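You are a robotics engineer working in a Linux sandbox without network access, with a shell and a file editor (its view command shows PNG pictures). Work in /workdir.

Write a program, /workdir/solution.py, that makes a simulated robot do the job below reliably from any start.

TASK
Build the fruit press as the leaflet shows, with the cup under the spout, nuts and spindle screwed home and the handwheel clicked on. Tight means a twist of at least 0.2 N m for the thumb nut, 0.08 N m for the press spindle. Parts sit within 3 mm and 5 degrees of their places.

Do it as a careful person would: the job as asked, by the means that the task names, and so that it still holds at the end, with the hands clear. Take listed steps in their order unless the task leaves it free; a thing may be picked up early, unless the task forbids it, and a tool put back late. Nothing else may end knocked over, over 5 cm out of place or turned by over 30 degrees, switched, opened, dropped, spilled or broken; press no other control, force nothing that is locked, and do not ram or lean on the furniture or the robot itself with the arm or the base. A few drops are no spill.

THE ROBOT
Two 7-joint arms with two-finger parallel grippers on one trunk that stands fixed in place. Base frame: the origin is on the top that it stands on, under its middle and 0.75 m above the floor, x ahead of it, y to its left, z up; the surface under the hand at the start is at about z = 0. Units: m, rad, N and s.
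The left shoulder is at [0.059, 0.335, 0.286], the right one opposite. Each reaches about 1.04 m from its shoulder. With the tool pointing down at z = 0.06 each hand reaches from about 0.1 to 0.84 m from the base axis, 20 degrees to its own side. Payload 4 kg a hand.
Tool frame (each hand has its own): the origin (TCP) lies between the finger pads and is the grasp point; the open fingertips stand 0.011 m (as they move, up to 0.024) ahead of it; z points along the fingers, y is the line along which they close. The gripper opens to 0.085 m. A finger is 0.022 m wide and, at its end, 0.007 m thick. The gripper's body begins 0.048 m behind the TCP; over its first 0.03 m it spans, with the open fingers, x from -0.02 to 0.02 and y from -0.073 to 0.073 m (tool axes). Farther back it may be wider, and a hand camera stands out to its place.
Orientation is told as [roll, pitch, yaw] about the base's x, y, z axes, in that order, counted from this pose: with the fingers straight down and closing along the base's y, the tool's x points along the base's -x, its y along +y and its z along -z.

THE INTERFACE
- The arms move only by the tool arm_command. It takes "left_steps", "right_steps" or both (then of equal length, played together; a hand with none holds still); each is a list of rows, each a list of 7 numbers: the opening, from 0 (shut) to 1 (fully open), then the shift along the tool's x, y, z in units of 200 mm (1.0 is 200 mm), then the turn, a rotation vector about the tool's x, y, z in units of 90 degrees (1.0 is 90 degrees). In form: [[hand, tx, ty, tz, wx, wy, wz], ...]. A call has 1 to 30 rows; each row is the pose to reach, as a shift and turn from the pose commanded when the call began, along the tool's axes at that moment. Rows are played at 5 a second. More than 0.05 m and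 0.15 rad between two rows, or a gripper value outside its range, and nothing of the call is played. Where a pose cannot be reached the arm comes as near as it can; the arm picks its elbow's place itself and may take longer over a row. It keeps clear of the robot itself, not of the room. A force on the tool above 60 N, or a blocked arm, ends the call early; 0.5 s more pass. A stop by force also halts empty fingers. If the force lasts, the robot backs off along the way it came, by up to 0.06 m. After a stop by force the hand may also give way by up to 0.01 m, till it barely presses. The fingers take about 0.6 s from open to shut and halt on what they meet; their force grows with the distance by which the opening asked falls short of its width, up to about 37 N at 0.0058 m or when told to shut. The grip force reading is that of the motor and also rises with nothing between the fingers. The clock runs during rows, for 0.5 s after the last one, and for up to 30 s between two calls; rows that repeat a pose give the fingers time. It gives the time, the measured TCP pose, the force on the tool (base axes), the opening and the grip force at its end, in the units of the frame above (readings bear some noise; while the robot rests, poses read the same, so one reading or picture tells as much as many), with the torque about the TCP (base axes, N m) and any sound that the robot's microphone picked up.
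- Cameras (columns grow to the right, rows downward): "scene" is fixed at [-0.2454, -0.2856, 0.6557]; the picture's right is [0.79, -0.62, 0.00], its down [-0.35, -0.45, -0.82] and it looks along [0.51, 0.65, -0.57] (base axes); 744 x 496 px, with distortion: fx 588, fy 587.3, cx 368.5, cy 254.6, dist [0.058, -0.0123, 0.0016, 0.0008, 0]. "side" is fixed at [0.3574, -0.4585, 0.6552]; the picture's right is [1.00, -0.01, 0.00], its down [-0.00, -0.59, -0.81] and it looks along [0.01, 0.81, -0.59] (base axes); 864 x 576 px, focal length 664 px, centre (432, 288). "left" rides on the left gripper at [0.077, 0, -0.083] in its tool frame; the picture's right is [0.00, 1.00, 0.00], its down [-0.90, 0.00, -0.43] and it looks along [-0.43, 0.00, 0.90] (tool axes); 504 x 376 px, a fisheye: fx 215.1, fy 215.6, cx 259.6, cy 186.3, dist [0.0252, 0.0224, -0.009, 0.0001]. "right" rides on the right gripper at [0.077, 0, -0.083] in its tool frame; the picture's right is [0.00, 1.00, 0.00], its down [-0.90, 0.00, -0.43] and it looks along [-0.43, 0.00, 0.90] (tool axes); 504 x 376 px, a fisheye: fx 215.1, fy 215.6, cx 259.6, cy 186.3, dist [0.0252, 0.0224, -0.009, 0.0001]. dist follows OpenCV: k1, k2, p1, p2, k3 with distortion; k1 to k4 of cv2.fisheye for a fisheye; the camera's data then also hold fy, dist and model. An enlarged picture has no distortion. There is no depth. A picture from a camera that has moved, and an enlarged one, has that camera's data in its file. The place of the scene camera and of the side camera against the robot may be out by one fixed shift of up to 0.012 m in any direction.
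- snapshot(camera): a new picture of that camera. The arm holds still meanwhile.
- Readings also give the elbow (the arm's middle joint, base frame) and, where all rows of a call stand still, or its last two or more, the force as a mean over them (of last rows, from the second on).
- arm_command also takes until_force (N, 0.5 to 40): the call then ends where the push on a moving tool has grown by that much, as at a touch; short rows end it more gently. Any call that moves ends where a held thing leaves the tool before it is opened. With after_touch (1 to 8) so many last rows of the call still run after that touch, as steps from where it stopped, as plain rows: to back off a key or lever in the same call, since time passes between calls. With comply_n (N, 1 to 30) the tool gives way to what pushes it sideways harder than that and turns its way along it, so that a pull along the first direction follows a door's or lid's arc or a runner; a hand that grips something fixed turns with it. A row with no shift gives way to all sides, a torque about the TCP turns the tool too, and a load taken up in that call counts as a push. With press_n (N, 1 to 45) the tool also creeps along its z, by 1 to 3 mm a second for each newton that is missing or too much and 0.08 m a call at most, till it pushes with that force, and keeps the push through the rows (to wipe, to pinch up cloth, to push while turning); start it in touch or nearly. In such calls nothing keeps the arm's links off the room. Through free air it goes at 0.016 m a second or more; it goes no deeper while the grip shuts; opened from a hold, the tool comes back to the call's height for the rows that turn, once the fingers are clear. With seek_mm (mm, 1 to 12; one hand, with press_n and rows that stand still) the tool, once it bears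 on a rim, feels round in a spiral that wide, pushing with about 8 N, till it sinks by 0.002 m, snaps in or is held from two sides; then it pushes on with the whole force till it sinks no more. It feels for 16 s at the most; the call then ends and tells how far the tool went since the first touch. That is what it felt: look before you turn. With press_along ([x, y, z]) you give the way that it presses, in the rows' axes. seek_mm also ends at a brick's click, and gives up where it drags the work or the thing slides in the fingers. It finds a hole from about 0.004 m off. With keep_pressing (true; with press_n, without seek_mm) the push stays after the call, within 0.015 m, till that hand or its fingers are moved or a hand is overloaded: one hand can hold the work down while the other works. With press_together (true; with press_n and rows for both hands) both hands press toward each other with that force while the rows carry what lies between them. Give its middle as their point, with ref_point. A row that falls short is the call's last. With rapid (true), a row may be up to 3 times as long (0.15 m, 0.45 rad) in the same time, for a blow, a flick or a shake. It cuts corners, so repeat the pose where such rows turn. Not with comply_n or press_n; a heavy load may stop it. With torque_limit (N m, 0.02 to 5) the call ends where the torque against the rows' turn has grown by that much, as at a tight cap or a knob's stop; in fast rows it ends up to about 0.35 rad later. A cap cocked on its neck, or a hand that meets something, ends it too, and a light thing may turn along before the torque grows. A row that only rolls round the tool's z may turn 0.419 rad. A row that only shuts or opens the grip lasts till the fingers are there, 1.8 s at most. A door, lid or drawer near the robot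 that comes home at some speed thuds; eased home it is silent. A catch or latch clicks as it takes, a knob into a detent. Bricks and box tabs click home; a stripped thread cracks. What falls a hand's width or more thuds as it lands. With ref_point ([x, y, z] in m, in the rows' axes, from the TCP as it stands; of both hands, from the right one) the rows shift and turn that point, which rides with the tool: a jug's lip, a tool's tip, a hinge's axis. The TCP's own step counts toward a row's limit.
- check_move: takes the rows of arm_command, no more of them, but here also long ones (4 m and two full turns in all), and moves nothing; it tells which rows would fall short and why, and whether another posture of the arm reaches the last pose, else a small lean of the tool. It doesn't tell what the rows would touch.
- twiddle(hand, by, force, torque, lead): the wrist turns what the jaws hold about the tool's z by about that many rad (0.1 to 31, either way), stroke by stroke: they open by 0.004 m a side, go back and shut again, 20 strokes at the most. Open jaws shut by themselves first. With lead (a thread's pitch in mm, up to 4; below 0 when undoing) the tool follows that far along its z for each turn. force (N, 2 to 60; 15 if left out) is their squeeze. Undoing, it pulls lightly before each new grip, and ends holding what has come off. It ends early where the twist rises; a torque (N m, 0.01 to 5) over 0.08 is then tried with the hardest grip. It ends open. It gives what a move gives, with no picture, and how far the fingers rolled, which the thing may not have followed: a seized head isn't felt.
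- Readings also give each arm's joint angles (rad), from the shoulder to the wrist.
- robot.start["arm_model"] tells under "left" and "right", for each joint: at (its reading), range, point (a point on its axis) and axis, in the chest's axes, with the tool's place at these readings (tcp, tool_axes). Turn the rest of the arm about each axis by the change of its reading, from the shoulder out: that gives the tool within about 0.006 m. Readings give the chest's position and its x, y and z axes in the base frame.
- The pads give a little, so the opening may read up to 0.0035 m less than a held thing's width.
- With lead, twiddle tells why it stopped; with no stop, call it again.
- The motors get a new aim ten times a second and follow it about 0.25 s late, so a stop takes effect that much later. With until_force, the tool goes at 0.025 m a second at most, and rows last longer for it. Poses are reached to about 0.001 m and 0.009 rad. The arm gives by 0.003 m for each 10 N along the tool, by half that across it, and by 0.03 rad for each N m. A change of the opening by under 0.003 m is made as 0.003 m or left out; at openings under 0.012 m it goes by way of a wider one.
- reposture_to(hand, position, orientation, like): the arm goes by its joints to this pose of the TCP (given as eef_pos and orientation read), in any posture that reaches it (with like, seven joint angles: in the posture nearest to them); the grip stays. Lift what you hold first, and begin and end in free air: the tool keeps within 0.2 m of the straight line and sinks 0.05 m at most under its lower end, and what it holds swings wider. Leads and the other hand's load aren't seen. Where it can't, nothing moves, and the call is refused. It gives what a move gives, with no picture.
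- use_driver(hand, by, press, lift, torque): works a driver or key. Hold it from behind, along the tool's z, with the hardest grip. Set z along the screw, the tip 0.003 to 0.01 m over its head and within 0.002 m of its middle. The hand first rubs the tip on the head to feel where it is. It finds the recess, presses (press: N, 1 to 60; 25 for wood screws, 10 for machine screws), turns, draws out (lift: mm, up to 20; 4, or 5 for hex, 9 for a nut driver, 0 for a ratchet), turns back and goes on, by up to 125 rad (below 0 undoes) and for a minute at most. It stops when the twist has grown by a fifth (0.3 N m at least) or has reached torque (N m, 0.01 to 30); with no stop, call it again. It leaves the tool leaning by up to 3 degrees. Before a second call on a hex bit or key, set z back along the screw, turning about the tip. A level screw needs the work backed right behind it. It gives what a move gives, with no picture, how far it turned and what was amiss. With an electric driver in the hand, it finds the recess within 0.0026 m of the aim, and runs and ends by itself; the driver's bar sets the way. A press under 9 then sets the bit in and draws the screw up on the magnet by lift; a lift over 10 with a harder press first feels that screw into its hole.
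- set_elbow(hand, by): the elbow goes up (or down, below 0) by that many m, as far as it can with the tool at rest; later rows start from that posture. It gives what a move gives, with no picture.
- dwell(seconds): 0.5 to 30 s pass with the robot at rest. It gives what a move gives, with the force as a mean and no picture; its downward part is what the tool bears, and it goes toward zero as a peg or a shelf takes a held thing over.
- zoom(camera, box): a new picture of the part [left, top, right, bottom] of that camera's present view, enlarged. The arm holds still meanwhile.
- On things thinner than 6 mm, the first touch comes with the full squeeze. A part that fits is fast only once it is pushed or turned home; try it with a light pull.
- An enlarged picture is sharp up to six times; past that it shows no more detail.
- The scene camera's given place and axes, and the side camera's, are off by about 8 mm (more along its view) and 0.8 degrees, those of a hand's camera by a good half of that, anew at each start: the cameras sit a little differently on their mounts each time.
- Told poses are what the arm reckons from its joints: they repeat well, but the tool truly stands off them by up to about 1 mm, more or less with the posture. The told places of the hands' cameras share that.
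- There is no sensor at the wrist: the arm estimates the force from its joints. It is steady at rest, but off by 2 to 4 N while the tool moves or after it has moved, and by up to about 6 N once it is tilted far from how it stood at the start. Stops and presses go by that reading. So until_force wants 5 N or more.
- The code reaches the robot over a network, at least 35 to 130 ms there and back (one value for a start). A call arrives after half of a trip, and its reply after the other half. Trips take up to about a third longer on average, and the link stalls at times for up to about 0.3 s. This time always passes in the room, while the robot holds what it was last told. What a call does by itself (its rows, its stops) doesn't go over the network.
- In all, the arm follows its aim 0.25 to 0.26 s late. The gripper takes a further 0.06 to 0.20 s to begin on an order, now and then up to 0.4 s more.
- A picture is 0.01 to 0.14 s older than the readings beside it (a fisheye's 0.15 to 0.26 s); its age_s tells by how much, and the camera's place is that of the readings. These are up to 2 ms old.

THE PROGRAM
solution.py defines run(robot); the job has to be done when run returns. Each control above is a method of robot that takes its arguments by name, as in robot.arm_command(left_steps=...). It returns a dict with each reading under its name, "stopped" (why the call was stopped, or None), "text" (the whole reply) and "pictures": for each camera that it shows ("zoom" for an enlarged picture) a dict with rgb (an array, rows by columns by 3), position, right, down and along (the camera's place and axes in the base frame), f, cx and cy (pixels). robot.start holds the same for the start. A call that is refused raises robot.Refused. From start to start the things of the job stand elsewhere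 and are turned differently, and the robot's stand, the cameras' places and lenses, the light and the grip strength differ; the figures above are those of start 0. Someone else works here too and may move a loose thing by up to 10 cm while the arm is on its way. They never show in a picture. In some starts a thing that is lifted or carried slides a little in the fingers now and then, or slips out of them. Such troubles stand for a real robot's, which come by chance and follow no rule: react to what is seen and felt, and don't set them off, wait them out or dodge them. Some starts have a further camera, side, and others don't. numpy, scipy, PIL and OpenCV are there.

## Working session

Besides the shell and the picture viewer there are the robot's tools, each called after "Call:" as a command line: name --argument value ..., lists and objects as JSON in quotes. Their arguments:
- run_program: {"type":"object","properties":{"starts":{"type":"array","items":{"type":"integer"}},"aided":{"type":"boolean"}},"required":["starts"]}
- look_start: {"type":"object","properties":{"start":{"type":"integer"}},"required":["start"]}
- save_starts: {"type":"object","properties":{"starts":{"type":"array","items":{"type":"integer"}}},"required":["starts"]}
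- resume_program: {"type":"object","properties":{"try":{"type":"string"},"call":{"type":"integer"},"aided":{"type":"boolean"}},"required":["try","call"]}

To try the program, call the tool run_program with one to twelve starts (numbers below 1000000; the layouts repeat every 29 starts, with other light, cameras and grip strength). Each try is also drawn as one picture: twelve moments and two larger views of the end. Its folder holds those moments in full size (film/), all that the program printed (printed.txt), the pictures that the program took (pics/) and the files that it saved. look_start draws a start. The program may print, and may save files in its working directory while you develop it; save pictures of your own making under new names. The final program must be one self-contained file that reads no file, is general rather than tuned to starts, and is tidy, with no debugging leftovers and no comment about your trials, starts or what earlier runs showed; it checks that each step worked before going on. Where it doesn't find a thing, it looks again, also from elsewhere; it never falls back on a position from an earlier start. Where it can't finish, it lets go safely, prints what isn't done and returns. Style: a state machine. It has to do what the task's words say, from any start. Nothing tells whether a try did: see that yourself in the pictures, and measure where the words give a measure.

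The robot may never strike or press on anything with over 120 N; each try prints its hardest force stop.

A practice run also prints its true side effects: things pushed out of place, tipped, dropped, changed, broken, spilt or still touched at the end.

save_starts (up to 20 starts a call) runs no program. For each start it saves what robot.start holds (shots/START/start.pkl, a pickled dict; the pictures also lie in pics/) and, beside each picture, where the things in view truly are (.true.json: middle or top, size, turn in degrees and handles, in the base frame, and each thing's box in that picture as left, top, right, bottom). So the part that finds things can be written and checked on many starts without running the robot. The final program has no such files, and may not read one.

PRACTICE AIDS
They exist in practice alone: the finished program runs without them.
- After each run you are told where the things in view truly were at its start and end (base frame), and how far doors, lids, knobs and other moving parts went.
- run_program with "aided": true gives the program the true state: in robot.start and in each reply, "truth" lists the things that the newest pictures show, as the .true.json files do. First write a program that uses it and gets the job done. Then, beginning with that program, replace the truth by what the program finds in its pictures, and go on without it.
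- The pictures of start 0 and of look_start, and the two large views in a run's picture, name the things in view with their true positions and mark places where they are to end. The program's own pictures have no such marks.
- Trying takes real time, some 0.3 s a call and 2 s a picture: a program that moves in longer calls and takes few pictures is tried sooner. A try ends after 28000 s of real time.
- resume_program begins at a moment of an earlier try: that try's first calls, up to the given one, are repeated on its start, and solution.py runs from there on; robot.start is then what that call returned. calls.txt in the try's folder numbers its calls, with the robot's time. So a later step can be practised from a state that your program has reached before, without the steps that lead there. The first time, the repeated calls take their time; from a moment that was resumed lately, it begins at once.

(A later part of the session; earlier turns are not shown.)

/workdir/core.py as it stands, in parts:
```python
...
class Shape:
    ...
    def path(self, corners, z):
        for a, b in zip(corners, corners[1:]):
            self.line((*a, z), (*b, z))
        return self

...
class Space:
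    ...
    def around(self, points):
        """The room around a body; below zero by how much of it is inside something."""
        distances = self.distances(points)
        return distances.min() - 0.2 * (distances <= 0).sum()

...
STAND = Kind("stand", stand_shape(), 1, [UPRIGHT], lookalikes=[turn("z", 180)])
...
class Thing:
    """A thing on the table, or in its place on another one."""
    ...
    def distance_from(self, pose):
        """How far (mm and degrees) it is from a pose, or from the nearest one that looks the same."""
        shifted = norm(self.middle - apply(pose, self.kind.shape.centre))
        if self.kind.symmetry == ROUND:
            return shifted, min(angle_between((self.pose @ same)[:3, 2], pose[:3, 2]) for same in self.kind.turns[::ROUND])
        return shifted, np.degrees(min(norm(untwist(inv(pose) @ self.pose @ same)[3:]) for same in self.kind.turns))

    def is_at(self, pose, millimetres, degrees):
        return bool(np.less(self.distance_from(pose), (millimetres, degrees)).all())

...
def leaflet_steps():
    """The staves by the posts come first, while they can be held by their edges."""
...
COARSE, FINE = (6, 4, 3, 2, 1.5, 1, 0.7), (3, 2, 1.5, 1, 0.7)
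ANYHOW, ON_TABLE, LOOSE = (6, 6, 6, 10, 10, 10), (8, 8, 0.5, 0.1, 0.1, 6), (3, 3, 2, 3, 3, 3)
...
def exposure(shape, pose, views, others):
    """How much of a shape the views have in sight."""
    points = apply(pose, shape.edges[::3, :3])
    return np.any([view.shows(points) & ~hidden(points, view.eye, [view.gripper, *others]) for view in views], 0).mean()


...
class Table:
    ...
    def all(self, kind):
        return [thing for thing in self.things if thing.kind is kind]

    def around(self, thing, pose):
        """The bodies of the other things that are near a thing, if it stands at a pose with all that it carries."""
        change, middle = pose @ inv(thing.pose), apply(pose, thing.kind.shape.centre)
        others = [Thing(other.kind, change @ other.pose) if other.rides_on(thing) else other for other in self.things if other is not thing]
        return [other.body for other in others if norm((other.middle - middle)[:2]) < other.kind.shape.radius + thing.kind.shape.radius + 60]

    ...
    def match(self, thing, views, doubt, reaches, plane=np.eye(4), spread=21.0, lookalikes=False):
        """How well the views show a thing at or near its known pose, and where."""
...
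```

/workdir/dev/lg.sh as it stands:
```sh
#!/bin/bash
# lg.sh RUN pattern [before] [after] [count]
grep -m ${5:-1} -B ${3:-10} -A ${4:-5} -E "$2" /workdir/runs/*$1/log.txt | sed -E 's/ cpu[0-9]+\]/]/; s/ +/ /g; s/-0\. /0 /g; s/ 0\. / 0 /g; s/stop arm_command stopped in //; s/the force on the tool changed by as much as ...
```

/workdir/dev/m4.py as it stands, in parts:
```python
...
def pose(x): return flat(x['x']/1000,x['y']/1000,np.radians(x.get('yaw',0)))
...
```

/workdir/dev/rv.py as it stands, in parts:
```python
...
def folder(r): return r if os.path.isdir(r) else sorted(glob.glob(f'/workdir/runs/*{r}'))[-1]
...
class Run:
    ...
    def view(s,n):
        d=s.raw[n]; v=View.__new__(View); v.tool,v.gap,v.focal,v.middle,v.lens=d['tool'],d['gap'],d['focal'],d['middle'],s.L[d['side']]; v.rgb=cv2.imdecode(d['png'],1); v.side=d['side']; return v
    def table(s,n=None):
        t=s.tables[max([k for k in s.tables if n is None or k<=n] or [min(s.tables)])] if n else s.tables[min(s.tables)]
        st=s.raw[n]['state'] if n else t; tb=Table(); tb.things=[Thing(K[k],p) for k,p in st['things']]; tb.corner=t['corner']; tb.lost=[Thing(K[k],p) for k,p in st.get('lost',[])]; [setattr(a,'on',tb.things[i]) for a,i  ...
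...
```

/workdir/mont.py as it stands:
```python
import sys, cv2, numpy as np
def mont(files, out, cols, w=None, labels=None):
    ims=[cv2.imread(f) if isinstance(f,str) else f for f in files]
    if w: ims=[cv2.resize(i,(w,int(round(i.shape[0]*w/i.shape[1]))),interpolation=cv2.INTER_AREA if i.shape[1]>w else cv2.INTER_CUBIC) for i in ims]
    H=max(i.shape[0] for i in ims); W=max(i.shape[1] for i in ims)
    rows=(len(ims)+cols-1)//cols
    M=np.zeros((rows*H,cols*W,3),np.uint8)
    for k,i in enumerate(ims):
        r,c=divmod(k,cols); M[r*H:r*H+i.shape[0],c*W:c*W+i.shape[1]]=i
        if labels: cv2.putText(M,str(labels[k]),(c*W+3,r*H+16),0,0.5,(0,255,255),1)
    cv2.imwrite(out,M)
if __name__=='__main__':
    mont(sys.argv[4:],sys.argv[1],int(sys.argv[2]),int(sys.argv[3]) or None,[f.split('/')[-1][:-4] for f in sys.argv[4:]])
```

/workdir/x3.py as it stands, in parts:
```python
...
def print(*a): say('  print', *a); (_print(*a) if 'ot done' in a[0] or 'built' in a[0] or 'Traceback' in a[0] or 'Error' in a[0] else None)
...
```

```bash
cd /workdir; rm -rf runs/029*/pics; for s in 12 11 5; do echo == $s; grep -E "many|REVIEW|views|adopt|SEARCH|EXC|lens" runs/029_start$s/log.txt | sed -E 's/ +/ /g; s/-0\. /0 /g; s/ 0\. / 0 /g' | cut -c1-170 | head -70; done
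```

```text
== 12
[50 c44 cpu13] adopt True stand 0.84 [345.7 47.6 0.1 0.1 0 -93.7] next ['0.35', '0.35']
[94 c61 cpu21] v38 many stand OK 0.84 (0.84 0.33 of 1) d [-0.1 -0.2 -0.2 0 0 0. ] -> [342. 43.4 -0.5 0 0.1 -93.8]
[94 c61 cpu25] v38 many stand FAIL 0.34 (0.00 0.34 of 7) d [-2.4 0.1 0 0. 0.1 1.4] -> [342.4 45.7 -0.3 0.1 0.1 -92.4]
[140 c80 cpu32] v46 many stand FAIL 0.39 (0.00 0.39 of 7) d [ 2.5 2.7 -0.1 0 0.1 -2. ] -> [345.3 41.2 -0.8 0.1 0.1 -95.9]
[140 c80 cpu37] v46 many stand OK 0.61 (0.61 0.61 of 7) d [-0.4 -0.2 -0.3 0 0.1 0.2] -> [342.6 44.2 -1. 0.1 0.1 -93.7]
[140 c80 cpu37] lens [-0.7 2.5 -4.1 2.3 2.3 -5.2] [ 3.7 3.6 5.5 3.3 -3.2 0 ] [342.6 44.2 0 0. 0 -93.7] [745. 510.] [0.83, 0.76, 0.88, 0.91]
[140 c80 cpu43] adopt True pan 0.94 [ 420.1 210.1 0 0. 0 -174.8] next ['0.48', '0.47']
[140 c80 cpu48] adopt True rack 0.84 [ 253.4 -198.9 -0.1 0 0. 86.4] next ['0.58', '0.55']
[140 c80 cpu51] adopt True yoke 0.95 [121.2 -65.8 -0.1 0 0 78.1] next ['0.62', '0.32']
[140 c80 cpu53] adopt True hoop 1.00 [202.1 252.8 0 0 0 33. ] next ['0.44', '0.40']
[140 c80 cpu54] adopt True plunger 0.95 [ 425.3 -171.8 0 0 0 -0.3] next ['0.39', '0.36']
[140 c80 cpu55] adopt True holder 1.00 [ 426.3 -264.7 0 0. 0 7.5] next ['0.64', '0.51']
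[140 c80 cpu56] adopt True cup 0.90 [144.3 99.2 0 0 0 7.5] next ['0.51', '0.49']
[140 c80 cpu56] adopt True handwheel 0.94 [ 568.7 -360.3 0 0 0. 0 ] next []
[140 c80 cpu57] adopt True nut 0.99 [283. 375.9 0 0 0 0 ] next ['0.96', '0.95']
[140 c80 cpu57] adopt True nut 0.96 [ 353.4 -323.2 0 0 0 0 ] next ['0.35', '0.22']
[140 c80 cpu61] adopt True spindle 0.88 [ 211.4 -313.2 14. 2.5 90. 7.8] next ['0.63', '0.59']
[248 c128 cpu70] EXC Setback the pan is not where it was
[251 c129 cpu70] REVIEW pan left [408. 208.8 25. ]
[269 c136 cpu72] views [58, 59, 60]
[269 c136 cpu72] v60 many stand OK 0.83 d [-0.9 0.2 0.2 0 0.1 0.1] -> [341.9 43.9 0.2 0 0.1 -93.9]
[269 c136 cpu73] v60 many pan FAIL 0.12 d [-0.8 0.2 0.3 2. 0.2 -0.8] -> [ 420.7 209.8 0.2 2.1 0.3 -175.7]
[269 c136 cpu73] v60 many hoop OK 0.77 (0.77 0.78 of 6) d [-1.6 1.2 -2.2 -0.1 0.2 0.1] -> [200.1 253. -2.3 -0.1 0.2 33.1]
[269 c136 cpu73] v60 many cup OK 0.80 d [-1.5 0.4 -0.8 0.1 0.2 0 ] -> [335.4 -51.2 13.2 0.1 0.2 -94. ]
[269 c136 cpu73] v60 many nut OK 0.91 d [-1.8 1.4 -2.5 -0.3 0.6 0 ] -> [281.2 377.3 -2.5 -0.3 0.6 0 ]
[269 c136 cpu75] adopt True pan 0.93 [ 379. 269.8 -1.4 0 0 -175.2] next []
[644 c386 cpu98] REVIEW stave 6 left [340.1 14.6 90. ]
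[670 c394 cpu100] views [117, 118, 119]
[670 c394 cpu101] v119 many stand OK 0.86 d [ 0.1 0.5 -1.4 0.1 0.2 0.1] -> [342.6 44.2 -1.4 0.1 0.2 -93.9]
[670 c394 cpu102] v119 many rack OK 0.74 (0.66 0.74 of 6) d [ 5.4 2.6 -2.1 0 0 0.1] -> [ 251.2 -193.4 -2.2 0 0. 86.5]
[670 c394 cpu102] v119 many stave OK 0.86 d [-0.2 -0.5 -2.2 -0.2 0.1 -0.4] -> [ 325.3 79.1 61.8 -0.2 0.1 -154.2]
[670 c394 cpu103] v119 many stave OK 0.84 d [-0.3 -0.4 -1.6 -0.2 0.3 1.1] -> [360.2 7.3 62.3 -0.2 0.3 27.4]
[670 c394 cpu103] v119 many stave OK 0.91 d [ 0.5 -0.4 -1.8 -0.3 -0.2 0.4] -> [321. 9.7 62.2 -0.3 -0.2 -33.4]
[670 c394 cpu103] v119 many stave OK 0.91 d [ 1.1 -0.3 -1.6 0 -0.6 0 ] -> [382.6 41.6 62.3 0 -0.6 86.2]
[670 c394 cpu103] v119 many stave OK 0.88 d [-1. -0.2 -2.1 0.2 0.4 -0.3] -> [303.2 46.7 61.9 0.2 0.4 -94. ]
[670 c394 cpu103] v119 many stave OK 0.94 d [ 1. -0.2 -1.7 -0.4 -0.2 0.2] -> [364. 76.7 62.2 -0.4 -0.2 146.4]
[670 c394 cpu104] v119 many yoke OK 0.78 (0.78 0.79 of 3) d [ 0.3 1.2 -3.5 0.2 -0.2 0 ] -> [120.2 -65.3 -3.5 0.2 -0.2 78.1]
[670 c394 cpu104] v119 many hoop OK 0.73 (0.73 0.73 of 3) d [-1.4 0.8 -2.3 0.1 0.1 0.1] -> [200.5 252.7 -2.3 0.1 0.1 33.1]
[670 c394 cpu104] v119 many plunger OK 0.95 d [ 0.1 0.2 -2.1 0.1 0 0 ] -> [ 425.3 -171.5 -2.2 0.1 0 -0.3]
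[670 c394 cpu104] v119 many cup OK 0.97 d [ 0.3 -0.4 -1.9 -0.7 0 0 ] -> [335.1 -51.8 12.1 -0.7 0 -94. ]
[670 c394 cpu104] v119 many handwheel OK 0.90 d [-0.3 0.4 -0.3 -1.6 -1.7 0 ] -> [ 568.4 -359.9 -0.3 -1.6 -1.7 0 ]
[670 c394 cpu104] v119 many nut OK 0.83 d [-1.3 -1.1 -0.9 -0.2 0.8 0 ] -> [281.7 374.8 -0.9 -0.2 0.8 0 ]
[670 c394 cpu104] v119 many spindle OK 0.89 d [ 1.8 1.3 1.7 1. -2.1 0 ] -> [ 213. -311.8 12.2 0.5 87.9 4.9]
[670 c394 cpu105] v119 many pan OK 0.87 d [-0.2 0.1 -1.5 0 0.4 0.1] -> [342.9 43.3 58.4 0 0.4 -93.7]
[797 c471 cpu114] REVIEW plunger left [340.1 14.6 90. ]
[823 c479 cpu116] views [136, 137, 138]
[823 c479 cpu117] v138 many stand OK 0.86 d [ 0.5 0.6 -1. 0.2 0.1 0.1] -> [342.7 43.7 -1. 0.2 0.1 -93.9]
[823 c479 cpu118] v138 many rack OK 0.72 (0.72 0.72 of 6) d [-3.1 0.1 -0.1 0 0. -0.1] -> [ 250.9 -196.4 -2.2 0 0.1 86.4]
[823 c479 cpu118] v138 many stave OK 0.61 d [-0.2 0.1 0.8 -1.3 -1.6 -2.2] -> [ 325.3 78.5 64.8 -1.2 -1.6 -155.9]
[823 c479 cpu119] v138 many stave OK 0.83 d [0.5 0.9 1.9 2. 0.4 0.8] -> [360.2 8.7 65.9 2. 0.4 27.1]
[823 c479 cpu119] v138 many stave OK 0.82 d [ 0.5 0.1 1.6 -0.4 -0.7 -0.3] -> [321.2 10. 65.6 -0.4 -0.7 -34. ]
[823 c479 cpu119] v138 many stave OK 0.82 d [ 0.6 -1.1 2.4 0.3 -0.5 -1.3] -> [383.2 41. 66.4 0.3 -0.5 85. ]
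[823 c479 cpu119] v138 many stave OK 0.67 d [0 0.9 0.8 -0.4 2. -0.9] -> [304.1 45.5 64.7 -0.4 2. -94.6]
[823 c479 cpu119] v138 many stave OK 0.72 d [ 0.4 -0.5 0.2 0.3 0.3 -0.8] -> [364.4 76.5 64.1 0.3 0.3 145.5]
[823 c479 cpu120] v138 many yoke OK 0.60 (0.60 0.60 of 3) d [ 0 0.6 -2.9 -0.7 0.3 0.3] -> [120.6 -65.6 -3. -0.7 0.3 78.4]
[823 c479 cpu120] v138 many hoop OK 0.97 d [-0.1 0.1 -1.6 0 -0.2 -0.1] -> [343.9 43.3 119.4 0 -0.2 -93.7]
[823 c479 cpu120] v138 many plunger OK 0.81 d [-0.1 0.9 -3.1 0.2 0.8 0 ] -> [344.7 43.2 72.9 0.2 0.8 -93.5]
[823 c479 cpu120] v138 many holder OK 0.83 d [-0.5 1.4 0 0 0 0. ] -> [ 425.6 -263.4 0 0. 0 7.5]
[823 c479 cpu120] v138 many cup OK 0.96 d [ 0.9 0.2 -1.6 0 -0.5 0 ] -> [335.6 -52.4 12.4 0 -0.5 -94. ]
[823 c479 cpu120] v138 many nut OK 0.90 d [-0.1 1.1 -0.9 -0.1 -1.2 0 ] -> [ 353.3 -322.1 -0.9 -0.1 -1.2 0 ]
[823 c479 cpu120] v138 many spindle OK 0.68 d [ 0.6 1.4 0.6 1.7 -0.2 0 ] -> [ 211.9 -311.8 13.4 -0.5 89.8 3.2]
[823 c479 cpu121] v138 many pan OK 0.84 d [-0.3 0.5 -0.9 0.4 0.6 -0.1] -> [343.1 43.3 59. 0.4 0.6 -93.8]
[1716 c858 cpu162] REVIEW handwheel right [339.8 14.6 90. ]
[1747 c866 cpu163] views [235, 236, 237]
[1747 c866 cpu164] v237 many stand OK 0.88 d [ 0.9 0.7 -0.8 0.1 0.1 -0.4] -> [342.2 43.3 -0.8 0.1 0.1 -93.9]
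[1747 c866 cpu165] v237 many rack OK 0.78 (0.72 0.78 of 6) d [-4.6 -3.1 0.3 0 0 -0.2] -> [ 254. -198.1 -1.9 0 0. 86.3]
[1747 c866 cpu165] v237 many stave FAIL 0.54 d [ 0 -2.3 0 -0.2 2.3 1.5] -> [ 323.2 80.2 64. -0.2 2.3 -151.7]
[1747 c866 cpu165] v237 many stave OK 0.77 d [-1.2 -2.6 -0.1 -1.5 -0.7 0.8] -> [360. 4.9 63.9 -1.5 -0.7 27.6]
[1747 c866 cpu166] v237 many stave OK 0.76 d [ 0.1 -0.4 0 0.1 1.7 0 ] -> [320.3 9.6 64. 0.1 1.7 -33.2]
[1747 c866 cpu166] v237 many stave OK 0.93 d [ 2.4 3.1 0.5 2.4 -1.1 1.9] -> [378.5 43.4 64.4 2.4 -1.1 88.7]
== 11
[56 c58 cpu19] adopt True stand 0.72 [ 408.1 403.4 -0.1 -0.1 -0.1 -179.5] next ['0.37', '0.35']
[113 c83 cpu32] v54 many stand OK 0.58 (0.58 0.60 of 7) d [-0.2 -0.2 -0.2 0 0.1 0 ] -> [ 409.8 405.8 -0.5 -0.1 0.1 -178.8]
[113 c83 cpu35] v54 many stand FAIL 0.45 (0.00 0.45 of 7) d [-3.6 -0.1 0.5 0 -0.1 0.1] -> [ 413.2 405.8 0.2 -0.1 0 -178.7]
[113 c83 cpu35] EXC Setback the stand is not where it seemed
[172 c140 cpu54] adopt True stand 0.72 [ 406.3 400.7 -0.4 0.5 -0.4 -179.1] next ['0.37', '0.34']
[239 c169 cpu66] v109 many stand OK 0.70 (0.70 0.70 of 7) d [-0.2 -0.3 0.1 -0.3 0.2 0 ] -> [ 409.4 405.4 -0.5 -0.1 -0.1 -178.8]
[239 c169 cpu69] v109 many stand FAIL 0.53 (0.00 0.53 of 7) d [-3. -0.2 0.1 0 0.1 -0.6] -> [ 412.5 405.8 -0.2 -0.1 0 -179.4]
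[239 c169 cpu70] lens [ 0.9 5.3 -0.8 12.4 -4.6 -7.2] [-1.6 -2.6 2.4 8.9 -5.6 -3.9] [ 412.5 405.8 0 0. 0 -179.4] [730. 910.] [0.69, 0.84, 0.6, 0.73]
[239 c169 cpu77] adopt True pan 0.96 [399. 622.5 0 0 0 179.1] next ['0.41', '0.40']
[239 c169 cpu84] adopt True rack 0.89 [283. 169.3 -0.1 0.1 0 81.5] next ['0.61', '0.60']
[239 c169 cpu88] adopt True yoke 0.96 [234.3 450.1 -0.1 0 0 95.3] next ['0.69', '0.62']
[239 c169 cpu91] adopt True hoop 0.93 [122.3 653.6 0 0 0. 50.1] next ['0.51', '0.42']
[239 c169 cpu93] adopt True plunger 0.91 [408.9 244.3 0 0 0. 1.9] next ['0.46', '0.44']
[239 c169 cpu94] adopt True holder 0.99 [424.6 135.5 0 0. 0 7.5] next ['0.59', '0.57']
[239 c169 cpu96] adopt True cup 0.98 [390.2 810.4 0 0 0 0 ] next ['0.61', '0.51']
[239 c169 cpu96] adopt True handwheel 0.92 [505.9 190.7 0 0 0. 0 ] next []
[239 c169 cpu97] adopt True nut 0.99 [266.8 588.3 0 0 0. 0 ] next ['0.97', '0.97']
[239 c169 cpu98] adopt True nut 0.97 [168.1 402.4 0 0 0 0 ] next ['0.59', '0.58']
[239 c169 cpu104] adopt True spindle 0.86 [563.1 100.9 14. 1.5 90. 43.8] next ['0.66', '0.62']
[697 c454 cpu136] REVIEW stave 6 left [380.3 404.2 90. ]
[724 c462 cpu137] views [176, 177, 178]
[724 c462 cpu138] v178 many stand OK 0.84 d [ 0.5 -1. -0.3 -0.1 0 -0.7] -> [ 409.5 406.2 -0.3 -0.1 0 -178.8]
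[724 c462 cpu139] v178 many pan OK 0.90 d [ 0 -0.2 -0.2 -0.3 -0.2 0.2] -> [ 409.4 406.4 59.7 -0.3 -0.2 -177.8]
[724 c462 cpu140] v178 many rack OK 0.75 (0.75 0.77 of 6) d [ 1.3 -1. 0.6 0 0. 0.3] -> [284.2 170.5 0.5 0.1 0.1 81.8]
[724 c462 cpu140] v178 many stave OK 0.86 d [ 1. -0.3 -2.4 0.5 -0.2 0.2] -> [442.6 428.1 61.6 0.5 -0.2 122.2]
[724 c462 cpu140] v178 many stave OK 0.93 d [-0.9 -1.5 -1.1 -0.5 0.6 0.1] -> [374.2 385.3 62.9 -0.5 0.6 -57.9]
[724 c462 cpu140] v178 many stave OK 0.93 d [ 0.5 -0.6 -1.2 -0.4 -0.4 0.7] -> [ 373.7 424.6 62.8 -0.4 -0.4 -117.3]
[724 c462 cpu141] v178 many stave OK 0.83 d [ 0.4 -1.6 -0.1 -1.3 -0.9 -1.4] -> [411.3 365.1 63.9 -1.3 -0.9 0.6]
[724 c462 cpu141] v178 many stave OK 0.87 d [ 0.3 -2.5 -0.5 -1.4 0 0.3] -> [ 407.6 448.2 63.5 -1.4 0 -177.7]
[724 c462 cpu141] v178 many stave OK 0.92 d [ 0.5 0.3 -1.4 0.2 -0.1 -0.2] -> [444.3 388.2 62.6 0.2 -0.1 61.8]
[724 c462 cpu141] v178 many yoke OK 0.88 d [ 1.8 0.3 -1.7 0.3 0 0.1] -> [233.8 451.9 -1.7 0.3 0 95.4]
[724 c462 cpu141] v178 many hoop OK 0.85 d [ 1.6 0.2 -0.2 0.1 0.1 0.1] -> [123.2 655. -0.2 0.1 0.1 50.2]
[724 c462 cpu141] v178 many plunger OK 0.92 d [-0.4 -0.3 -1.1 0.3 -0.2 0 ] -> [408.6 243.9 -1.2 0.3 -0.2 1.9]
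[724 c462 cpu142] v178 many holder OK 0.96 d [-1. 0.3 0.2 0 0 0. ] -> [423.6 135.6 0.3 0 0 7.5]
[724 c462 cpu142] v178 many cup OK 0.96 d [ 1.2 -2.6 -0.6 -0.2 -0.4 0 ] -> [ 312.8 404.6 13.4 -0.2 -0.4 -178.1]
[724 c462 cpu142] v178 many handwheel OK 0.79 (0.79 0.81 of 4) d [-3. -0.5 0.7 0.3 -0.1 0 ] -> [503. 190.2 0.7 0.3 -0.1 0 ]
[724 c462 cpu142] v178 many nut OK 0.91 d [-0.5 0.3 -1.8 0.6 1. 0 ] -> [266.4 588.6 -1.8 0.6 1. 0 ]
[724 c462 cpu143] v178 many nut OK 0.87 d [-1.1 0.1 -0.6 0.4 1.2 0 ] -> [167. 402.6 -0.6 0.4 1.2 0 ]
[724 c462 cpu143] v178 many spindle OK 0.78 d [-1.4 1.2 -1.9 4.1 3.1 0 ] -> [ 560.8 100.5 15.4 -178. 86.9 -139.8]
[724 c462 cpu252] adopt False spindle 0.33 [ 533.8 402.3 87.5 -178.1 25. 146.3] next ['0.22', '0.07']
[724 c462 cpu252] SEARCH stave 6 left 
[798 c518 cpu266] adopt True spindle 0.83 [563.4 101.1 14. 1.4 90. 43.8] next ['0.63', '0.61']
[928 c595 cpu274] REVIEW plunger left [380.3 404.2 90. ]
[949 c602 cpu276] views [237, 238, 239]
[949 c602 cpu277] v239 many stand OK 0.88 d [ 0.4 -0.5 -0.4 -0.1 0.1 -0.7] -> [ 409.6 405.6 -0.4 -0.1 0.1 -178.8]
[949 c602 cpu278] v239 many pan OK 0.83 d [ 0.3 0 -0.4 0.3 0.2 0.2] -> [ 409.3 406. 59.6 0.3 0.2 -177.8]
[949 c602 cpu279] v239 many rack OK 0.70 (0.70 0.73 of 6) d [ 1. -1. -0.1 0 0. 0.4] -> [284.2 170.1 -0.2 0.2 0 81.9]
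[949 c602 cpu279] v239 many stave OK 0.88 d [ 0.7 -0.5 0 0.4 -0.2 -0.3] -> [443.1 427.9 64. 0.4 -0.2 121.8]
[949 c602 cpu279] v239 many stave OK 0.84 d [-0.4 -1.7 0 0.2 -0.2 -2.8] -> [374.5 384.5 64. 0.2 -0.2 -60.7]
[949 c602 cpu279] v239 many stave OK 0.75 d [ 0.8 -1. 0.8 0.1 0.5 -1.5] -> [ 373.5 424.3 64.8 0.1 0.5 -119.5]
[949 c602 cpu280] v239 many stave OK 0.77 d [-1. -0.8 0 0.1 0.6 0.7] -> [410. 365.8 64. 0.1 0.6 2.8]
[949 c602 cpu280] v239 many stave OK 0.69 d [-0.4 -0.2 0 1.1 1. 0 ] -> [ 408.6 445.7 64. 1.1 1. -177.9]
[949 c602 cpu280] v239 many stave OK 0.75 d [ 0.1 -0.8 -1. -1. -0.4 0.2] -> [445.3 387.2 63. -1. -0.4 62.3]
[949 c602 cpu280] v239 many yoke OK 0.87 d [ 1.5 -0.1 -1.2 -1.3 -0.1 0 ] -> [234.2 451.6 -1.2 -1.3 -0.1 95.3]
[949 c602 cpu281] v239 many hoop OK 0.95 d [ 0.5 -0.3 -0.9 0 -0.2 0.1] -> [ 408.9 406.5 120.1 0 -0.2 -177.9]
[949 c602 cpu281] v239 many plunger OK 0.88 d [-0.2 -0.2 -1.1 0.4 -0.6 0 ] -> [ 409.6 406.5 74.9 0.3 -0.6 -177.9]
[949 c602 cpu281] v239 many holder OK 0.77 (0.77 0.06 of 4) d [-0.9 -0.5 0 0 0 0. ] -> [423.7 134.9 0.1 0 0. 7.5]
[949 c602 cpu281] v239 many cup OK 0.97 d [ 1.5 -1.9 -0.5 0.4 -0.5 0 ] -> [ 312.6 403.9 13.5 0.4 -0.5 -178.1]
[949 c602 cpu281] v239 many handwheel OK 0.93 d [-2.3 -2.1 -1.5 -0.1 0.1 0 ] -> [503.6 188.6 -1.5 -0.1 0.1 0 ]
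[949 c602 cpu281] v239 many nut OK 0.94 d [-0.5 -1.1 -0.7 -0.5 1.5 0 ] -> [266.3 587.2 -0.7 -0.5 1.5 0 ]
[949 c602 cpu282] v239 many nut OK 0.97 d [-1.1 -0.2 -0.6 0.4 0.4 0 ] -> [167. 402.2 -0.6 0.4 0.4 0 ]
[949 c602 cpu282] v239 many spindle OK 0.80 d [ 0.1 0.3 -1.9 0.7 0 0 ] -> [561.8 100.1 13.9 2. 90. 43.7]
[988 c621 cpu284] EXC Setback the stand is not where it was
[1005 c631 cpu286] REVIEW yoke left [410. 408.9 90. ]
[1029 c639 cpu288] views [247, 248, 249]
[1029 c639 cpu288] v249 many stand OK 0.83 d [ 0.6 -1.2 -0.1 -0.2 0 -0.7] -> [ 409.4 406.3 0 -0.2 0 -178.8]
[1029 c639 cpu289] v249 many pan OK 0.85 d [ 0.5 -0.2 -0.2 -0.1 -0.3 -0.3] -> [ 409.1 406.2 59.8 -0.1 -0.3 -178.2]
[1029 c639 cpu289] v249 many rack OK 0.70 (0.70 0.65 of 6) d [-0.3 -0.9 -0.2 0 0.1 0.3] -> [283.8 168.9 -0.2 0.1 0.1 81.8]
[1029 c639 cpu290] v249 many stave OK 0.85 d [-0.7 0.6 0.1 0.3 1.7 -0.9] -> [442.9 426.1 64. 0.2 1.7 121.2]
[1029 c639 cpu290] v249 many stave OK 0.82 (0.79 0.82 of 1) d [-0.9 -2. 0 -0.1 -0.6 1.9] -> [374. 384.8 64. -0.1 -0.6 -56.1]
== 5
[49 c45 cpu13] adopt True stand 0.85 [ 435.4 71.2 0.1 0.1 0.1 -176.6] next ['0.55', '0.36']
[93 c62 cpu23] v38 many stand OK 0.57 (0.33 0.57 of 7) d [-2.6 0.1 -0.2 0 0 1.8] -> [ 439.1 72.9 -1.8 0.1 -0.1 -175.1]
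[93 c62 cpu27] v38 many stand FAIL 0.48 (0.00 0.48 of 7) d [-1.2 -2.9 0.9 0.1 0 -0.8] -> [ 437.4 75.8 -0.8 0.1 -0.1 -177.6]
[138 c80 cpu35] v46 many stand OK 0.68 (0.55 0.68 of 7) d [-0.1 1.7 -0.6 0 0. 0.1] -> [ 438.9 72.4 -0.2 0.1 0.1 -176.5]
[138 c80 cpu39] v46 many stand FAIL 0.55 (0.00 0.55 of 7) d [-0.2 -3. 0.2 0 0. 0.1] -> [ 438.7 77.2 0.6 0 0.1 -176.6]
[138 c80 cpu39] lens [ 3.1 0.5 7.5 -3.6 -1.2 0.3] [-3.1 -2. 2.3 1.3 1.8 5.4] [ 438.7 77.2 0 0. 0 -176.6] [737.5 520. ] [0.61, 0.86, 0.96, 0.79]
[138 c80 cpu45] adopt True pan 0.97 [438.9 355.8 0 0 0 50.1] next ['0.47', '0.45']
[138 c80 cpu51] adopt True rack 0.91 [ 298.6 -196.3 -0.1 0.1 0 85.2] next ['0.70', '0.62']
[138 c80 cpu54] adopt True yoke 1.00 [ 155.3 -107.9 -0.1 0 0. 70.5] next ['0.62', '0.54']
[138 c80 cpu56] adopt True hoop 0.99 [158.9 150.3 0 0 0 8.8] next ['0.52', '0.41']
[138 c80 cpu57] adopt True plunger 0.96 [ 446.7 -133.3 -0.1 0 0 8.7] next ['0.41', '0.34']
[138 c80 cpu58] adopt True holder 1.00 [ 425.5 -262.7 0 0 0. 0 ] next ['0.47', '0.45']
[138 c80 cpu58] adopt True cup 0.98 [194.4 293.7 0 0 0 7.5] next ['0.52', '0.49']
[138 c80 cpu59] adopt True handwheel 0.95 [ 557.6 -360.8 0 0 0. 7.5] next []
[138 c80 cpu60] adopt True nut 0.99 [269.4 33.5 0 0 0. 0 ] next ['0.99', '0.97']
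[138 c80 cpu60] adopt True nut 0.99 [165.1 39.9 0 0 0 0 ] next ['0.43', '0.39']
[138 c80 cpu64] adopt True spindle 0.95 [ 514.8 -256.9 14. -179.2 90. -34.7] next ['0.62', '0.61']
[626 c393 cpu94] REVIEW stave 6 left [409.3 72.1 90. ]
[645 c401 cpu96] views [113, 114, 115]
[645 c401 cpu97] v115 many stand OK 0.89 d [ 0.8 -0.4 -0.1 0 0 0. ] -> [ 438.2 74.2 -0.1 0 0 -176.6]
[645 c401 cpu97] v115 many pan OK 0.90 d [ 0.7 0.3 -0.3 -0.7 0.4 0.2] -> [ 438.8 74.9 59.7 -0.7 0.4 -176. ]
[645 c401 cpu98] v115 many rack OK 0.79 (0.79 0.67 of 6) d [ 0.6 -0.4 0.3 0 0 0.1] -> [ 299.1 -195.7 0.2 0.1 0 85.3]
[645 c401 cpu98] v115 many stave OK 0.89 d [-0.5 -0.4 -2. -0.5 0.2 0.4] -> [472.9 97. 62. -0.5 0.2 124.2]
[645 c401 cpu98] v115 many stave OK 0.90 d [ 0.2 -0.4 0.1 0.4 -0.1 -0.2] -> [406.5 52.9 64.1 0.4 -0.1 -56.5]
[645 c401 cpu98] v115 many stave OK 0.96 d [-0.4 -0.6 -0.1 -0.1 0.1 0.1] -> [ 403.7 93.3 63.9 -0.1 0.1 -116.1]
[645 c401 cpu98] v115 many stave OK 0.87 d [-0.4 -0.7 0.4 -0.2 -0.2 0.5] -> [441.7 35.1 64.4 -0.2 -0.2 4.2]
[645 c401 cpu99] v115 many stave OK 0.93 d [-0.1 -1.5 0.3 -1.1 0.1 -0.2] -> [ 436.9 116.2 64.3 -1.1 0.1 -176.5]
[645 c401 cpu99] v115 many stave OK 0.97 d [-0.2 -0.8 -0.3 -0.8 -0.1 -0.9] -> [475.5 57.2 63.6 -0.8 -0.2 62.9]
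[645 c401 cpu99] v115 many yoke OK 0.88 d [ 1.1 0 -0.9 -0.2 0.2 0.4] -> [ 155.7 -106.9 -1. -0.2 0.3 71. ]
[645 c401 cpu99] v115 many hoop OK 0.91 d [-0.7 -0.1 -1.4 0.3 -0.2 -0.5] -> [158.3 150. -1.4 0.3 -0.2 8.4]
[645 c401 cpu99] v115 many plunger OK 0.96 d [ 1.7 1.1 -0.7 0.1 0.1 0 ] -> [ 448.2 -132. -0.7 0.1 0.1 8.7]
[645 c401 cpu99] v115 many holder OK 0.96 d [ 1.6 -2.7 0 0. 0 0. ] -> [ 427.1 -265.4 0 0. 0 0. ]
[645 c401 cpu99] v115 many cup OK 0.99 d [ 1.9 0.1 -0.9 -0.2 0.1 0 ] -> [ 341.3 67.9 13.1 -0.2 0.1 -176.6]
[645 c401 cpu99] v115 many nut OK 0.91 d [-0.5 1.9 -1.1 0.7 1.4 0 ] -> [268.9 35.4 -1.1 0.7 1.4 0 ]
[645 c401 cpu99] v115 many nut OK 0.98 d [ 0.5 0.1 -0.2 -0.1 -1.1 0 ] -> [165.5 40. -0.2 -0.1 -1.1 0 ]
[645 c401 cpu99] v115 many spindle OK 0.82 d [-0.4 1.5 -1.8 0.7 -0.4 0 ] -> [ 515.4 -259.2 14.4 0.4 89.6 144.2]
[694 c426 cpu104] EXC Setback the pan is not where it was
[714 c437 cpu106] REVIEW hoop right [478.2 57.3 90. ]
[745 c448 cpu108] views [123, 124, 125]
[745 c448 cpu109] v125 many stand OK 0.86 d [ 3. 0.5 -1.4 -0.1 -0.1 -0.3] -> [ 436. 73.2 -1.4 -0.1 -0.1 -176.8]
[745 c448 cpu110] v125 many pan OK 0.79 (0.79 0.80 of 5) d [ 3. 1.4 -1.4 0 0.1 -0.2] -> [ 436.6 73.6 58.6 0 0.1 -176.4]
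[745 c448 cpu111] v125 many rack OK 0.80 (0.75 0.80 of 6) d [0 -2.8 -0.1 0 0 0.4] -> [ 301.3 -196.5 -0.2 0.1 0 85.6]
[745 c448 cpu111] v125 many stave OK 0.91 d [-0.6 2.1 -3.4 -0.1 0.5 -0.8] -> [471. 95.5 60.6 -0.1 0.5 123. ]
[745 c448 cpu111] v125 many stave OK 0.89 d [-1.1 -3.7 -2.1 -0.8 0.7 -0.4] -> [403. 52.2 61.9 -0.8 0.6 -56.6]
[745 c448 cpu111] v125 many stave OK 0.97 d [ 1.3 -3. -1.9 -1.2 0.4 -0.4] -> [ 400.8 92.8 62.1 -1.2 0.4 -116.6]
[745 c448 cpu111] v125 many stave OK 0.84 d [-3. 2. -1.7 3.2 0.3 0.6] -> [438.9 37.6 62.3 3.2 0.3 4.4]
[745 c448 cpu112] v125 many stave OK 0.97 d [ 2.7 -0.4 -2.7 -0.6 -0.7 0.3] -> [ 434.2 114.9 61.3 -0.6 -0.7 -175.9]
[745 c448 cpu112] v125 many stave OK 0.90 d [-2.6 1.3 -2.1 -0.1 -0.2 -1.2] -> [472.6 56. 61.9 -0.1 -0.2 62.6]
[745 c448 cpu112] v125 many yoke OK 0.99 d [ 0.9 0.5 -1.3 0.1 0.1 0.3] -> [ 155.1 -106.8 -1.4 0.1 0.1 70.9]
[745 c448 cpu112] v125 many hoop OK 0.79 (0.79 0.79 of 4) d [ 0.7 -1.6 -1.6 -0.2 -0.3 0 ] -> [ 431.9 297.3 -1.9 -0.2 -0.3 -119.7]
[745 c448 cpu112] v125 many plunger OK 0.92 d [-0.8 -1.3 -5.4 0.2 0.1 0 ] -> [ 446.1 -134.7 -5.4 0.2 0.1 8.7]
[745 c448 cpu113] v125 many cup OK 0.95 d [ 3.6 1.6 -2.1 1.4 0.5 0 ] -> [ 339.7 66.4 11.9 1.4 0.5 -176.6]
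[745 c448 cpu113] v125 many nut OK 0.86 d [-2.4 1.4 -2.9 -0.6 0.5 0 ] -> [266.9 34.8 -2.9 -0.6 0.5 0 ]
[745 c448 cpu113] v125 many nut OK 0.95 d [ 0 0.3 -0.2 -0.1 -0.6 0 ] -> [165.1 40.2 -0.2 -0.1 -0.6 0 ]
[745 c448 cpu113] v125 many spindle OK 0.68 d [ 0 5.4 -2.5 2.8 1.7 0 ] -> [ 513.7 -262.8 14. -178.8 88.3 -37.1]
[745 c448 cpu217] adopt False spindle 0.33 [593.1 152.4 61.3 164. 87.5 -28.4] next ['0.13', '-0.17']
[745 c448 cpu217] SEARCH hoop right 
[811 c489 cpu225] adopt True spindle 0.95 [ 512.5 -260.4 14. -179.2 90. -34.6] next ['0.66', '0.63']
[844 c507 cpu228] EXC Setback the fingers met something on their way round the stave
[846 c508 cpu228] REVIEW cup right [441.1 35.2 90. ]
[865 c516 cpu229] views [158, 159, 160]
[865 c516 cpu230] v160 many stand OK 0.89 d [ 3.2 1. -1.9 0 -0.1 -0.3] -> [ 435.8 72.7 -1.9 0 -0.1 -176.9]
[865 c516 cpu230] v160 many pan OK 0.87 d [ 3.3 2.1 -2.7 0.4 0 -0.3] -> [ 436.4 72.9 57.3 0.4 0 -176.5]
[865 c516 cpu230] v160 many rack OK 0.71 (0.71 0.65 of 6) d [-1.8 0 0. 0 0. 0 ] -> [ 298.4 -198.1 -0.1 0.1 0 85.2]
[865 c516 cpu230] v160 many stave OK 0.94 d [-0.4 1. -3.1 -1.8 -0.6 0.7] -> [471.7 96.2 60.9 -1.8 -0.6 124.5]
[865 c516 cpu231] v160 many stave OK 0.94 d [-1.1 -3. -2.4 0.8 1.2 0.1] -> [403.6 52.5 61.6 0.8 1.2 -56.1]
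[865 c516 cpu231] v160 many stave OK 0.89 d [ 3. -2.1 -2.6 -0.4 -0.1 -0.4] -> [ 400.8 90.9 61.3 -0.4 -0.1 -116.6]
[865 c516 cpu231] v160 many stave OK 0.90 d [ 2.1 1.9 -2. 0 -0.1 2.8] -> [ 439.1 33.3 62. 0 -0.1 -176.4]
[865 c516 cpu231] v160 many stave OK 0.86 d [ 2. 1.3 -1.5 0.3 0.3 0 ] -> [ 435. 113.2 62.5 0.3 0.3 -176.3]
[865 c516 cpu231] v160 many stave OK 0.94 d [-4.1 1.1 -2.4 -0.2 0.2 -0.9] -> [472.1 54.5 61.6 -0.2 0.2 62.9]
```

```bash
cd /workdir; cat > dev/absent.py <<'E'
import sys,re; sys.path.insert(0,'/workdir/dev')
from rv import *
from multiprocessing import Pool
def job(a):
    r,ns=a; R=Run(r); tb=R.table(ns[-1]); views=[R.view(n) for n in ns]; out=[]
    stand=tb.all(STAND)[0]; bases={STAND:stand}
    for st in leaflet_steps():
        b=bases.get(st.base)
        if b is None: continue
        place=b.pose@st.place
        t=next((t for t in tb.all(st.kind) if t.is_at(place,6,8)),None)
        if t: bases.setdefault(st.kind,t); pres=1
        else: t=Thing(st.kind,place,b); pres=0
        ex=exposure(*t.body,views,tb.around(t,t.pose))
        m,p=tb.match(t,views,LOOSE,COARSE,spread=4)
        out.append(f"{'+' if pres else '-'}{st.name[:3]}{st.name[-1] if st.name[-1].isdigit() else ''} e{ex:.1f} m{m:.2f} {t.distance_from(p)[0]:.0f}/{t.distance_from(p)[1]:.0f}")
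    return f'{r} {ns[-1]}: '+'; '.join(out)
jobs=[]
for r,k in (('029_start12',(0,1,2,3)),('029_start11',(0,1,3)),('029_start5',(0,4,6,8))):
    vs=[eval(l.split('views')[1]) for l in open(folder(r)+'/log.txt') if ' views ' in l]
    jobs+=[(r,vs[i]) for i in k]
with Pool(2) as p:
    for s in p.imap(job,jobs): print(s)
E
export OMP_NUM_THREADS=1 OPENCV_FOR_THREADS_NUM=1; python3 dev/absent.py
```

```text
029_start12 60: +cup e0.6 m0.81 2/0; -pan e0.8 m0.04 4/2; -yok e0.3 m0.05 0/0
029_start12 119: +cup e0.9 m0.96 2/1; +pan e1.0 m0.87 2/0; +sta1 e0.8 m0.89 2/1; +sta2 e0.8 m0.89 2/1; +sta3 e0.8 m0.92 2/1; +sta4 e0.8 m0.86 2/0; +sta5 e0.8 m0.84 2/1; +sta6 e0.8 m0.89 2/1; -hoo e1.0 m0.24 4/3; -yok e0.8 m0.01 3/1
029_start12 138: +cup e0.9 m0.96 2/1; +pan e0.8 m0.84 1/1; +sta1 e0.4 m0.86 3/2; +sta2 e0.4 m0.65 2/2; +sta3 e0.4 m0.96 2/1; +sta4 e0.5 m0.76 1/5; +sta5 e0.6 m0.83 2/2; +sta6 e0.4 m0.83 2/1; +hoo e0.9 m0.97 2/0; +plu e1.0 m0.81 3/1; -yok e0.8 m0.01 2/2
029_start12 237: +cup e0.9 m0.97 2/1; +pan e0.7 m0.79 1/0; +sta1 e0.2 m0.93 2/3; +sta2 e0.1 m0.67 3/1; +sta3 e0.3 m0.86 1/2; +sta4 e0.3 m0.57 2/3; +sta5 e0.3 m0.59 2/2; +sta6 e0.3 m0.79 1/2; +hoo e0.9 m0.94 1/1; +plu e0.4 m0.91 3/1; +yok e0.5 m0.99 1/1; +thu1 e0.5 m0.95 2/1; +thu2 e0.5 m0.98 2/0; +spi e0.0 m0.00 0/0; +han e1.0 m0.94 1/0
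029_start11 178: +cup e0.9 m0.97 3/0; +pan e1.0 m0.90 0/0; +sta1 e0.8 m0.83 1/2; +sta2 e0.8 m0.88 2/1; +sta3 e0.8 m0.92 1/0; +sta4 e0.8 m0.87 3/1; +sta5 e0.8 m0.93 2/1; +sta6 e0.8 m0.93 1/1; -hoo e1.0 m0.29 4/2; -yok e0.8 m0.01 2/1
029_start11 239: +cup e0.9 m0.97 2/1; +pan e0.8 m0.83 1/0; +sta1 e0.6 m0.79 1/0; +sta2 e0.5 m0.66 1/1; +sta3 e0.5 m0.75 1/1; +sta4 e0.5 m0.90 1/0; +sta5 e0.6 m0.72 2/1; +sta6 e0.6 m0.63 2/2; +hoo e1.0 m0.95 1/0; +plu e1.0 m0.88 1/1; -yok e0.8 m0.02 1/3
029_start11 262: +cup e0.9 m0.89 1/1; +pan e0.2 m0.88 1/1; +sta1 e0.0 m0.00 0/0; +sta2 e0.0 m0.00 0/0; +sta3 e0.0 m0.00 0/0; +sta4 e0.0 m0.00 0/0; +sta5 e0.2 m0.86 3/2; +sta6 e0.0 m0.00 0/0; +hoo e0.1 m0.45 1/1; +plu e0.0 m0.00 0/0; +yok e0.0 m0.00 0/0; -thu1 e0.0 m0.00 0/0; -thu2 e0.0 m0.00 0/0; -spi e0.0 m0.00 0/0; -han e0.0 m0.00 0/0
029_start5 115: +cup e0.9 m0.99 2/0; +pan e1.0 m0.90 1/1; +sta1 e0.8 m0.87 1/1; +sta2 e0.8 m0.93 1/1; +sta3 e0.8 m0.95 1/1; +sta4 e0.8 m0.89 2/1; +sta5 e0.8 m0.89 1/1; +sta6 e0.8 m0.95 1/0; -hoo e1.0 m0.33 4/4; -yok e0.8 m0.03 1/1
029_start5 270: +cup e0.9 m0.97 2/1; +pan e1.0 m0.92 2/0; +sta1 e0.8 m0.97 3/1; +sta2 e0.8 m0.94 3/0; +sta3 e0.8 m0.88 1/3; +sta4 e0.8 m0.93 3/1; +sta5 e0.8 m0.88 2/2; +sta6 e0.8 m0.97 3/0; -hoo e1.0 m0.30 7/5; -yok e0.8 m0.02 2/3
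029_start5 295: +cup e0.9 m0.96 2/0; +pan e0.2 m0.94 1/1; +sta1 e0.0 m0.00 0/0; +sta2 e0.0 m0.00 0/0; +sta3 e0.0 m0.00 0/0; +sta4 e0.0 m0.00 0/0; +sta5 e0.2 m0.94 1/0; +sta6 e0.2 m0.81 1/1; +hoo e0.0 m0.00 0/0; +plu e0.0 m0.00 0/0; -yok e0.0 m0.00 0/0
029_start5 361: +cup e0.9 m1.00 2/1; +pan e0.8 m0.89 1/1; +sta1 e0.4 m0.79 3/1; +sta2 e0.5 m0.87 3/3; +sta3 e0.4 m0.93 1/5; +sta4 e0.4 m0.71 1/4; +sta5 e0.4 m0.94 1/1; +sta6 e0.4 m0.83 2/1; +hoo e0.9 m0.95 0/0; +plu e0.9 m0.92 1/0; -yok e0.8 m0.01 2/2
```

```bash
cd /workdir; bash dev/lg.sh 029_start5 "EXC" 9 1; bash dev/lg.sh 029_start11 "988 c621.*EXC" 9 1; grep -h " base " runs/029_start{5,11,12}/log.txt | awk '{k=$6; n[k]++; s[k]+=$8; if(!(k in m)||$8<m[k])m[k]=$8} END{for(k in n)print k,n[k],s[k]/n[k],m[k]}'
```

```text
[645 c401] plan hoop hoop right cost 8.1 w 12 lean 0 0 [158.9 150.3 0 0 0 -51.2] [439.5 75.2 121. 0 0 -56.2]
[645 c401] APPROACH hoop left 
[666 c407] v116 measure hoop OK 1.00 d [ 0.4 -1.4 -0.2 0 0 -0.2] -> [158.1 149. -0.2 0 0 -51.4]
[666 c407] GRIP hoop right 
[675 c413] v117 measure hoop OK 1.00 d [-0.3 -0.1 -0.3 0 0 0 ] -> [157.8 149.2 -0.5 0 0 -51.4]
[688 c421] CARRY hoop right 
[688 c422] v118 held hoop OK 1.00 d [ 0.3 -0.5 -0.8 -0.1 0.1 0 ] -> [157.7 148.3 33.3 0 -0.2 -51.3]
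[694 c425] SEAT hoop right 
[694 c426] v119 base pan FAIL 0.51 d [ 1.1 0.6 0 0 0 -0.3] -> [ 438.4 74.5 60. 0 0. -176.5]
[694 c426] EXC Setback the pan is not where it was
[694 c426] print seat: the pan is not where it was
[949 c602] plan yoke yoke left cost 6.0 w 30 lean 12 12 [234.3 450.1 -0.1 0 0 -84.7] [410.1 405.1 166. 0 0 -88.1]
[949 c602] APPROACH yoke left 
[963 c605] v240 measure yoke OK 0.96 d [-1.4 0.1 -0.2 0 0 0 ] -> [234.3 451.5 -0.3 0 0 -84.7]
[963 c605] GRIP yoke left 
[968 c608] v241 measure yoke OK 0.97 d [ 0.4 0.1 -0.2 0 0 0 ] -> [234.4 451.1 -0.5 0 0 -84.8]
[981 c616] CARRY yoke left 
[981 c617] v242 held yoke OK 1.00 d [ 0.6 -0.1 -0.1 0 -0.7 0.1] -> [234.7 450.6 34.7 0.3 -0.6 -84.9]
[988 c620] SEAT yoke left 
[988 c621] v243 base stand FAIL 0.49 d [ 0.8 0.6 0 0 0 -0.7] -> [ 409.3 404.5 0 0 0 -178.8]
[988 c621] EXC Setback the stand is not where it was
[988 c621] print seat: the stand is not where it was
pan 79 0.926076 0.39
yoke 30 0.959667 0.87
stand 23 0.827826 0.49
hoop 8 0.94625 0.85
```

```bash
cd /workdir; python3 - <<'E'
import sys; sys.path.insert(0,'dev')
from rv import *
ims=[cv2.imread('runs/029_start5/v119.jpg'),cv2.imread('runs/029_start11/v243.jpg')]
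mont(ims,'tmp/m.png',2,None,['5:119','11:243'])
E
```

```text
(no output)
```

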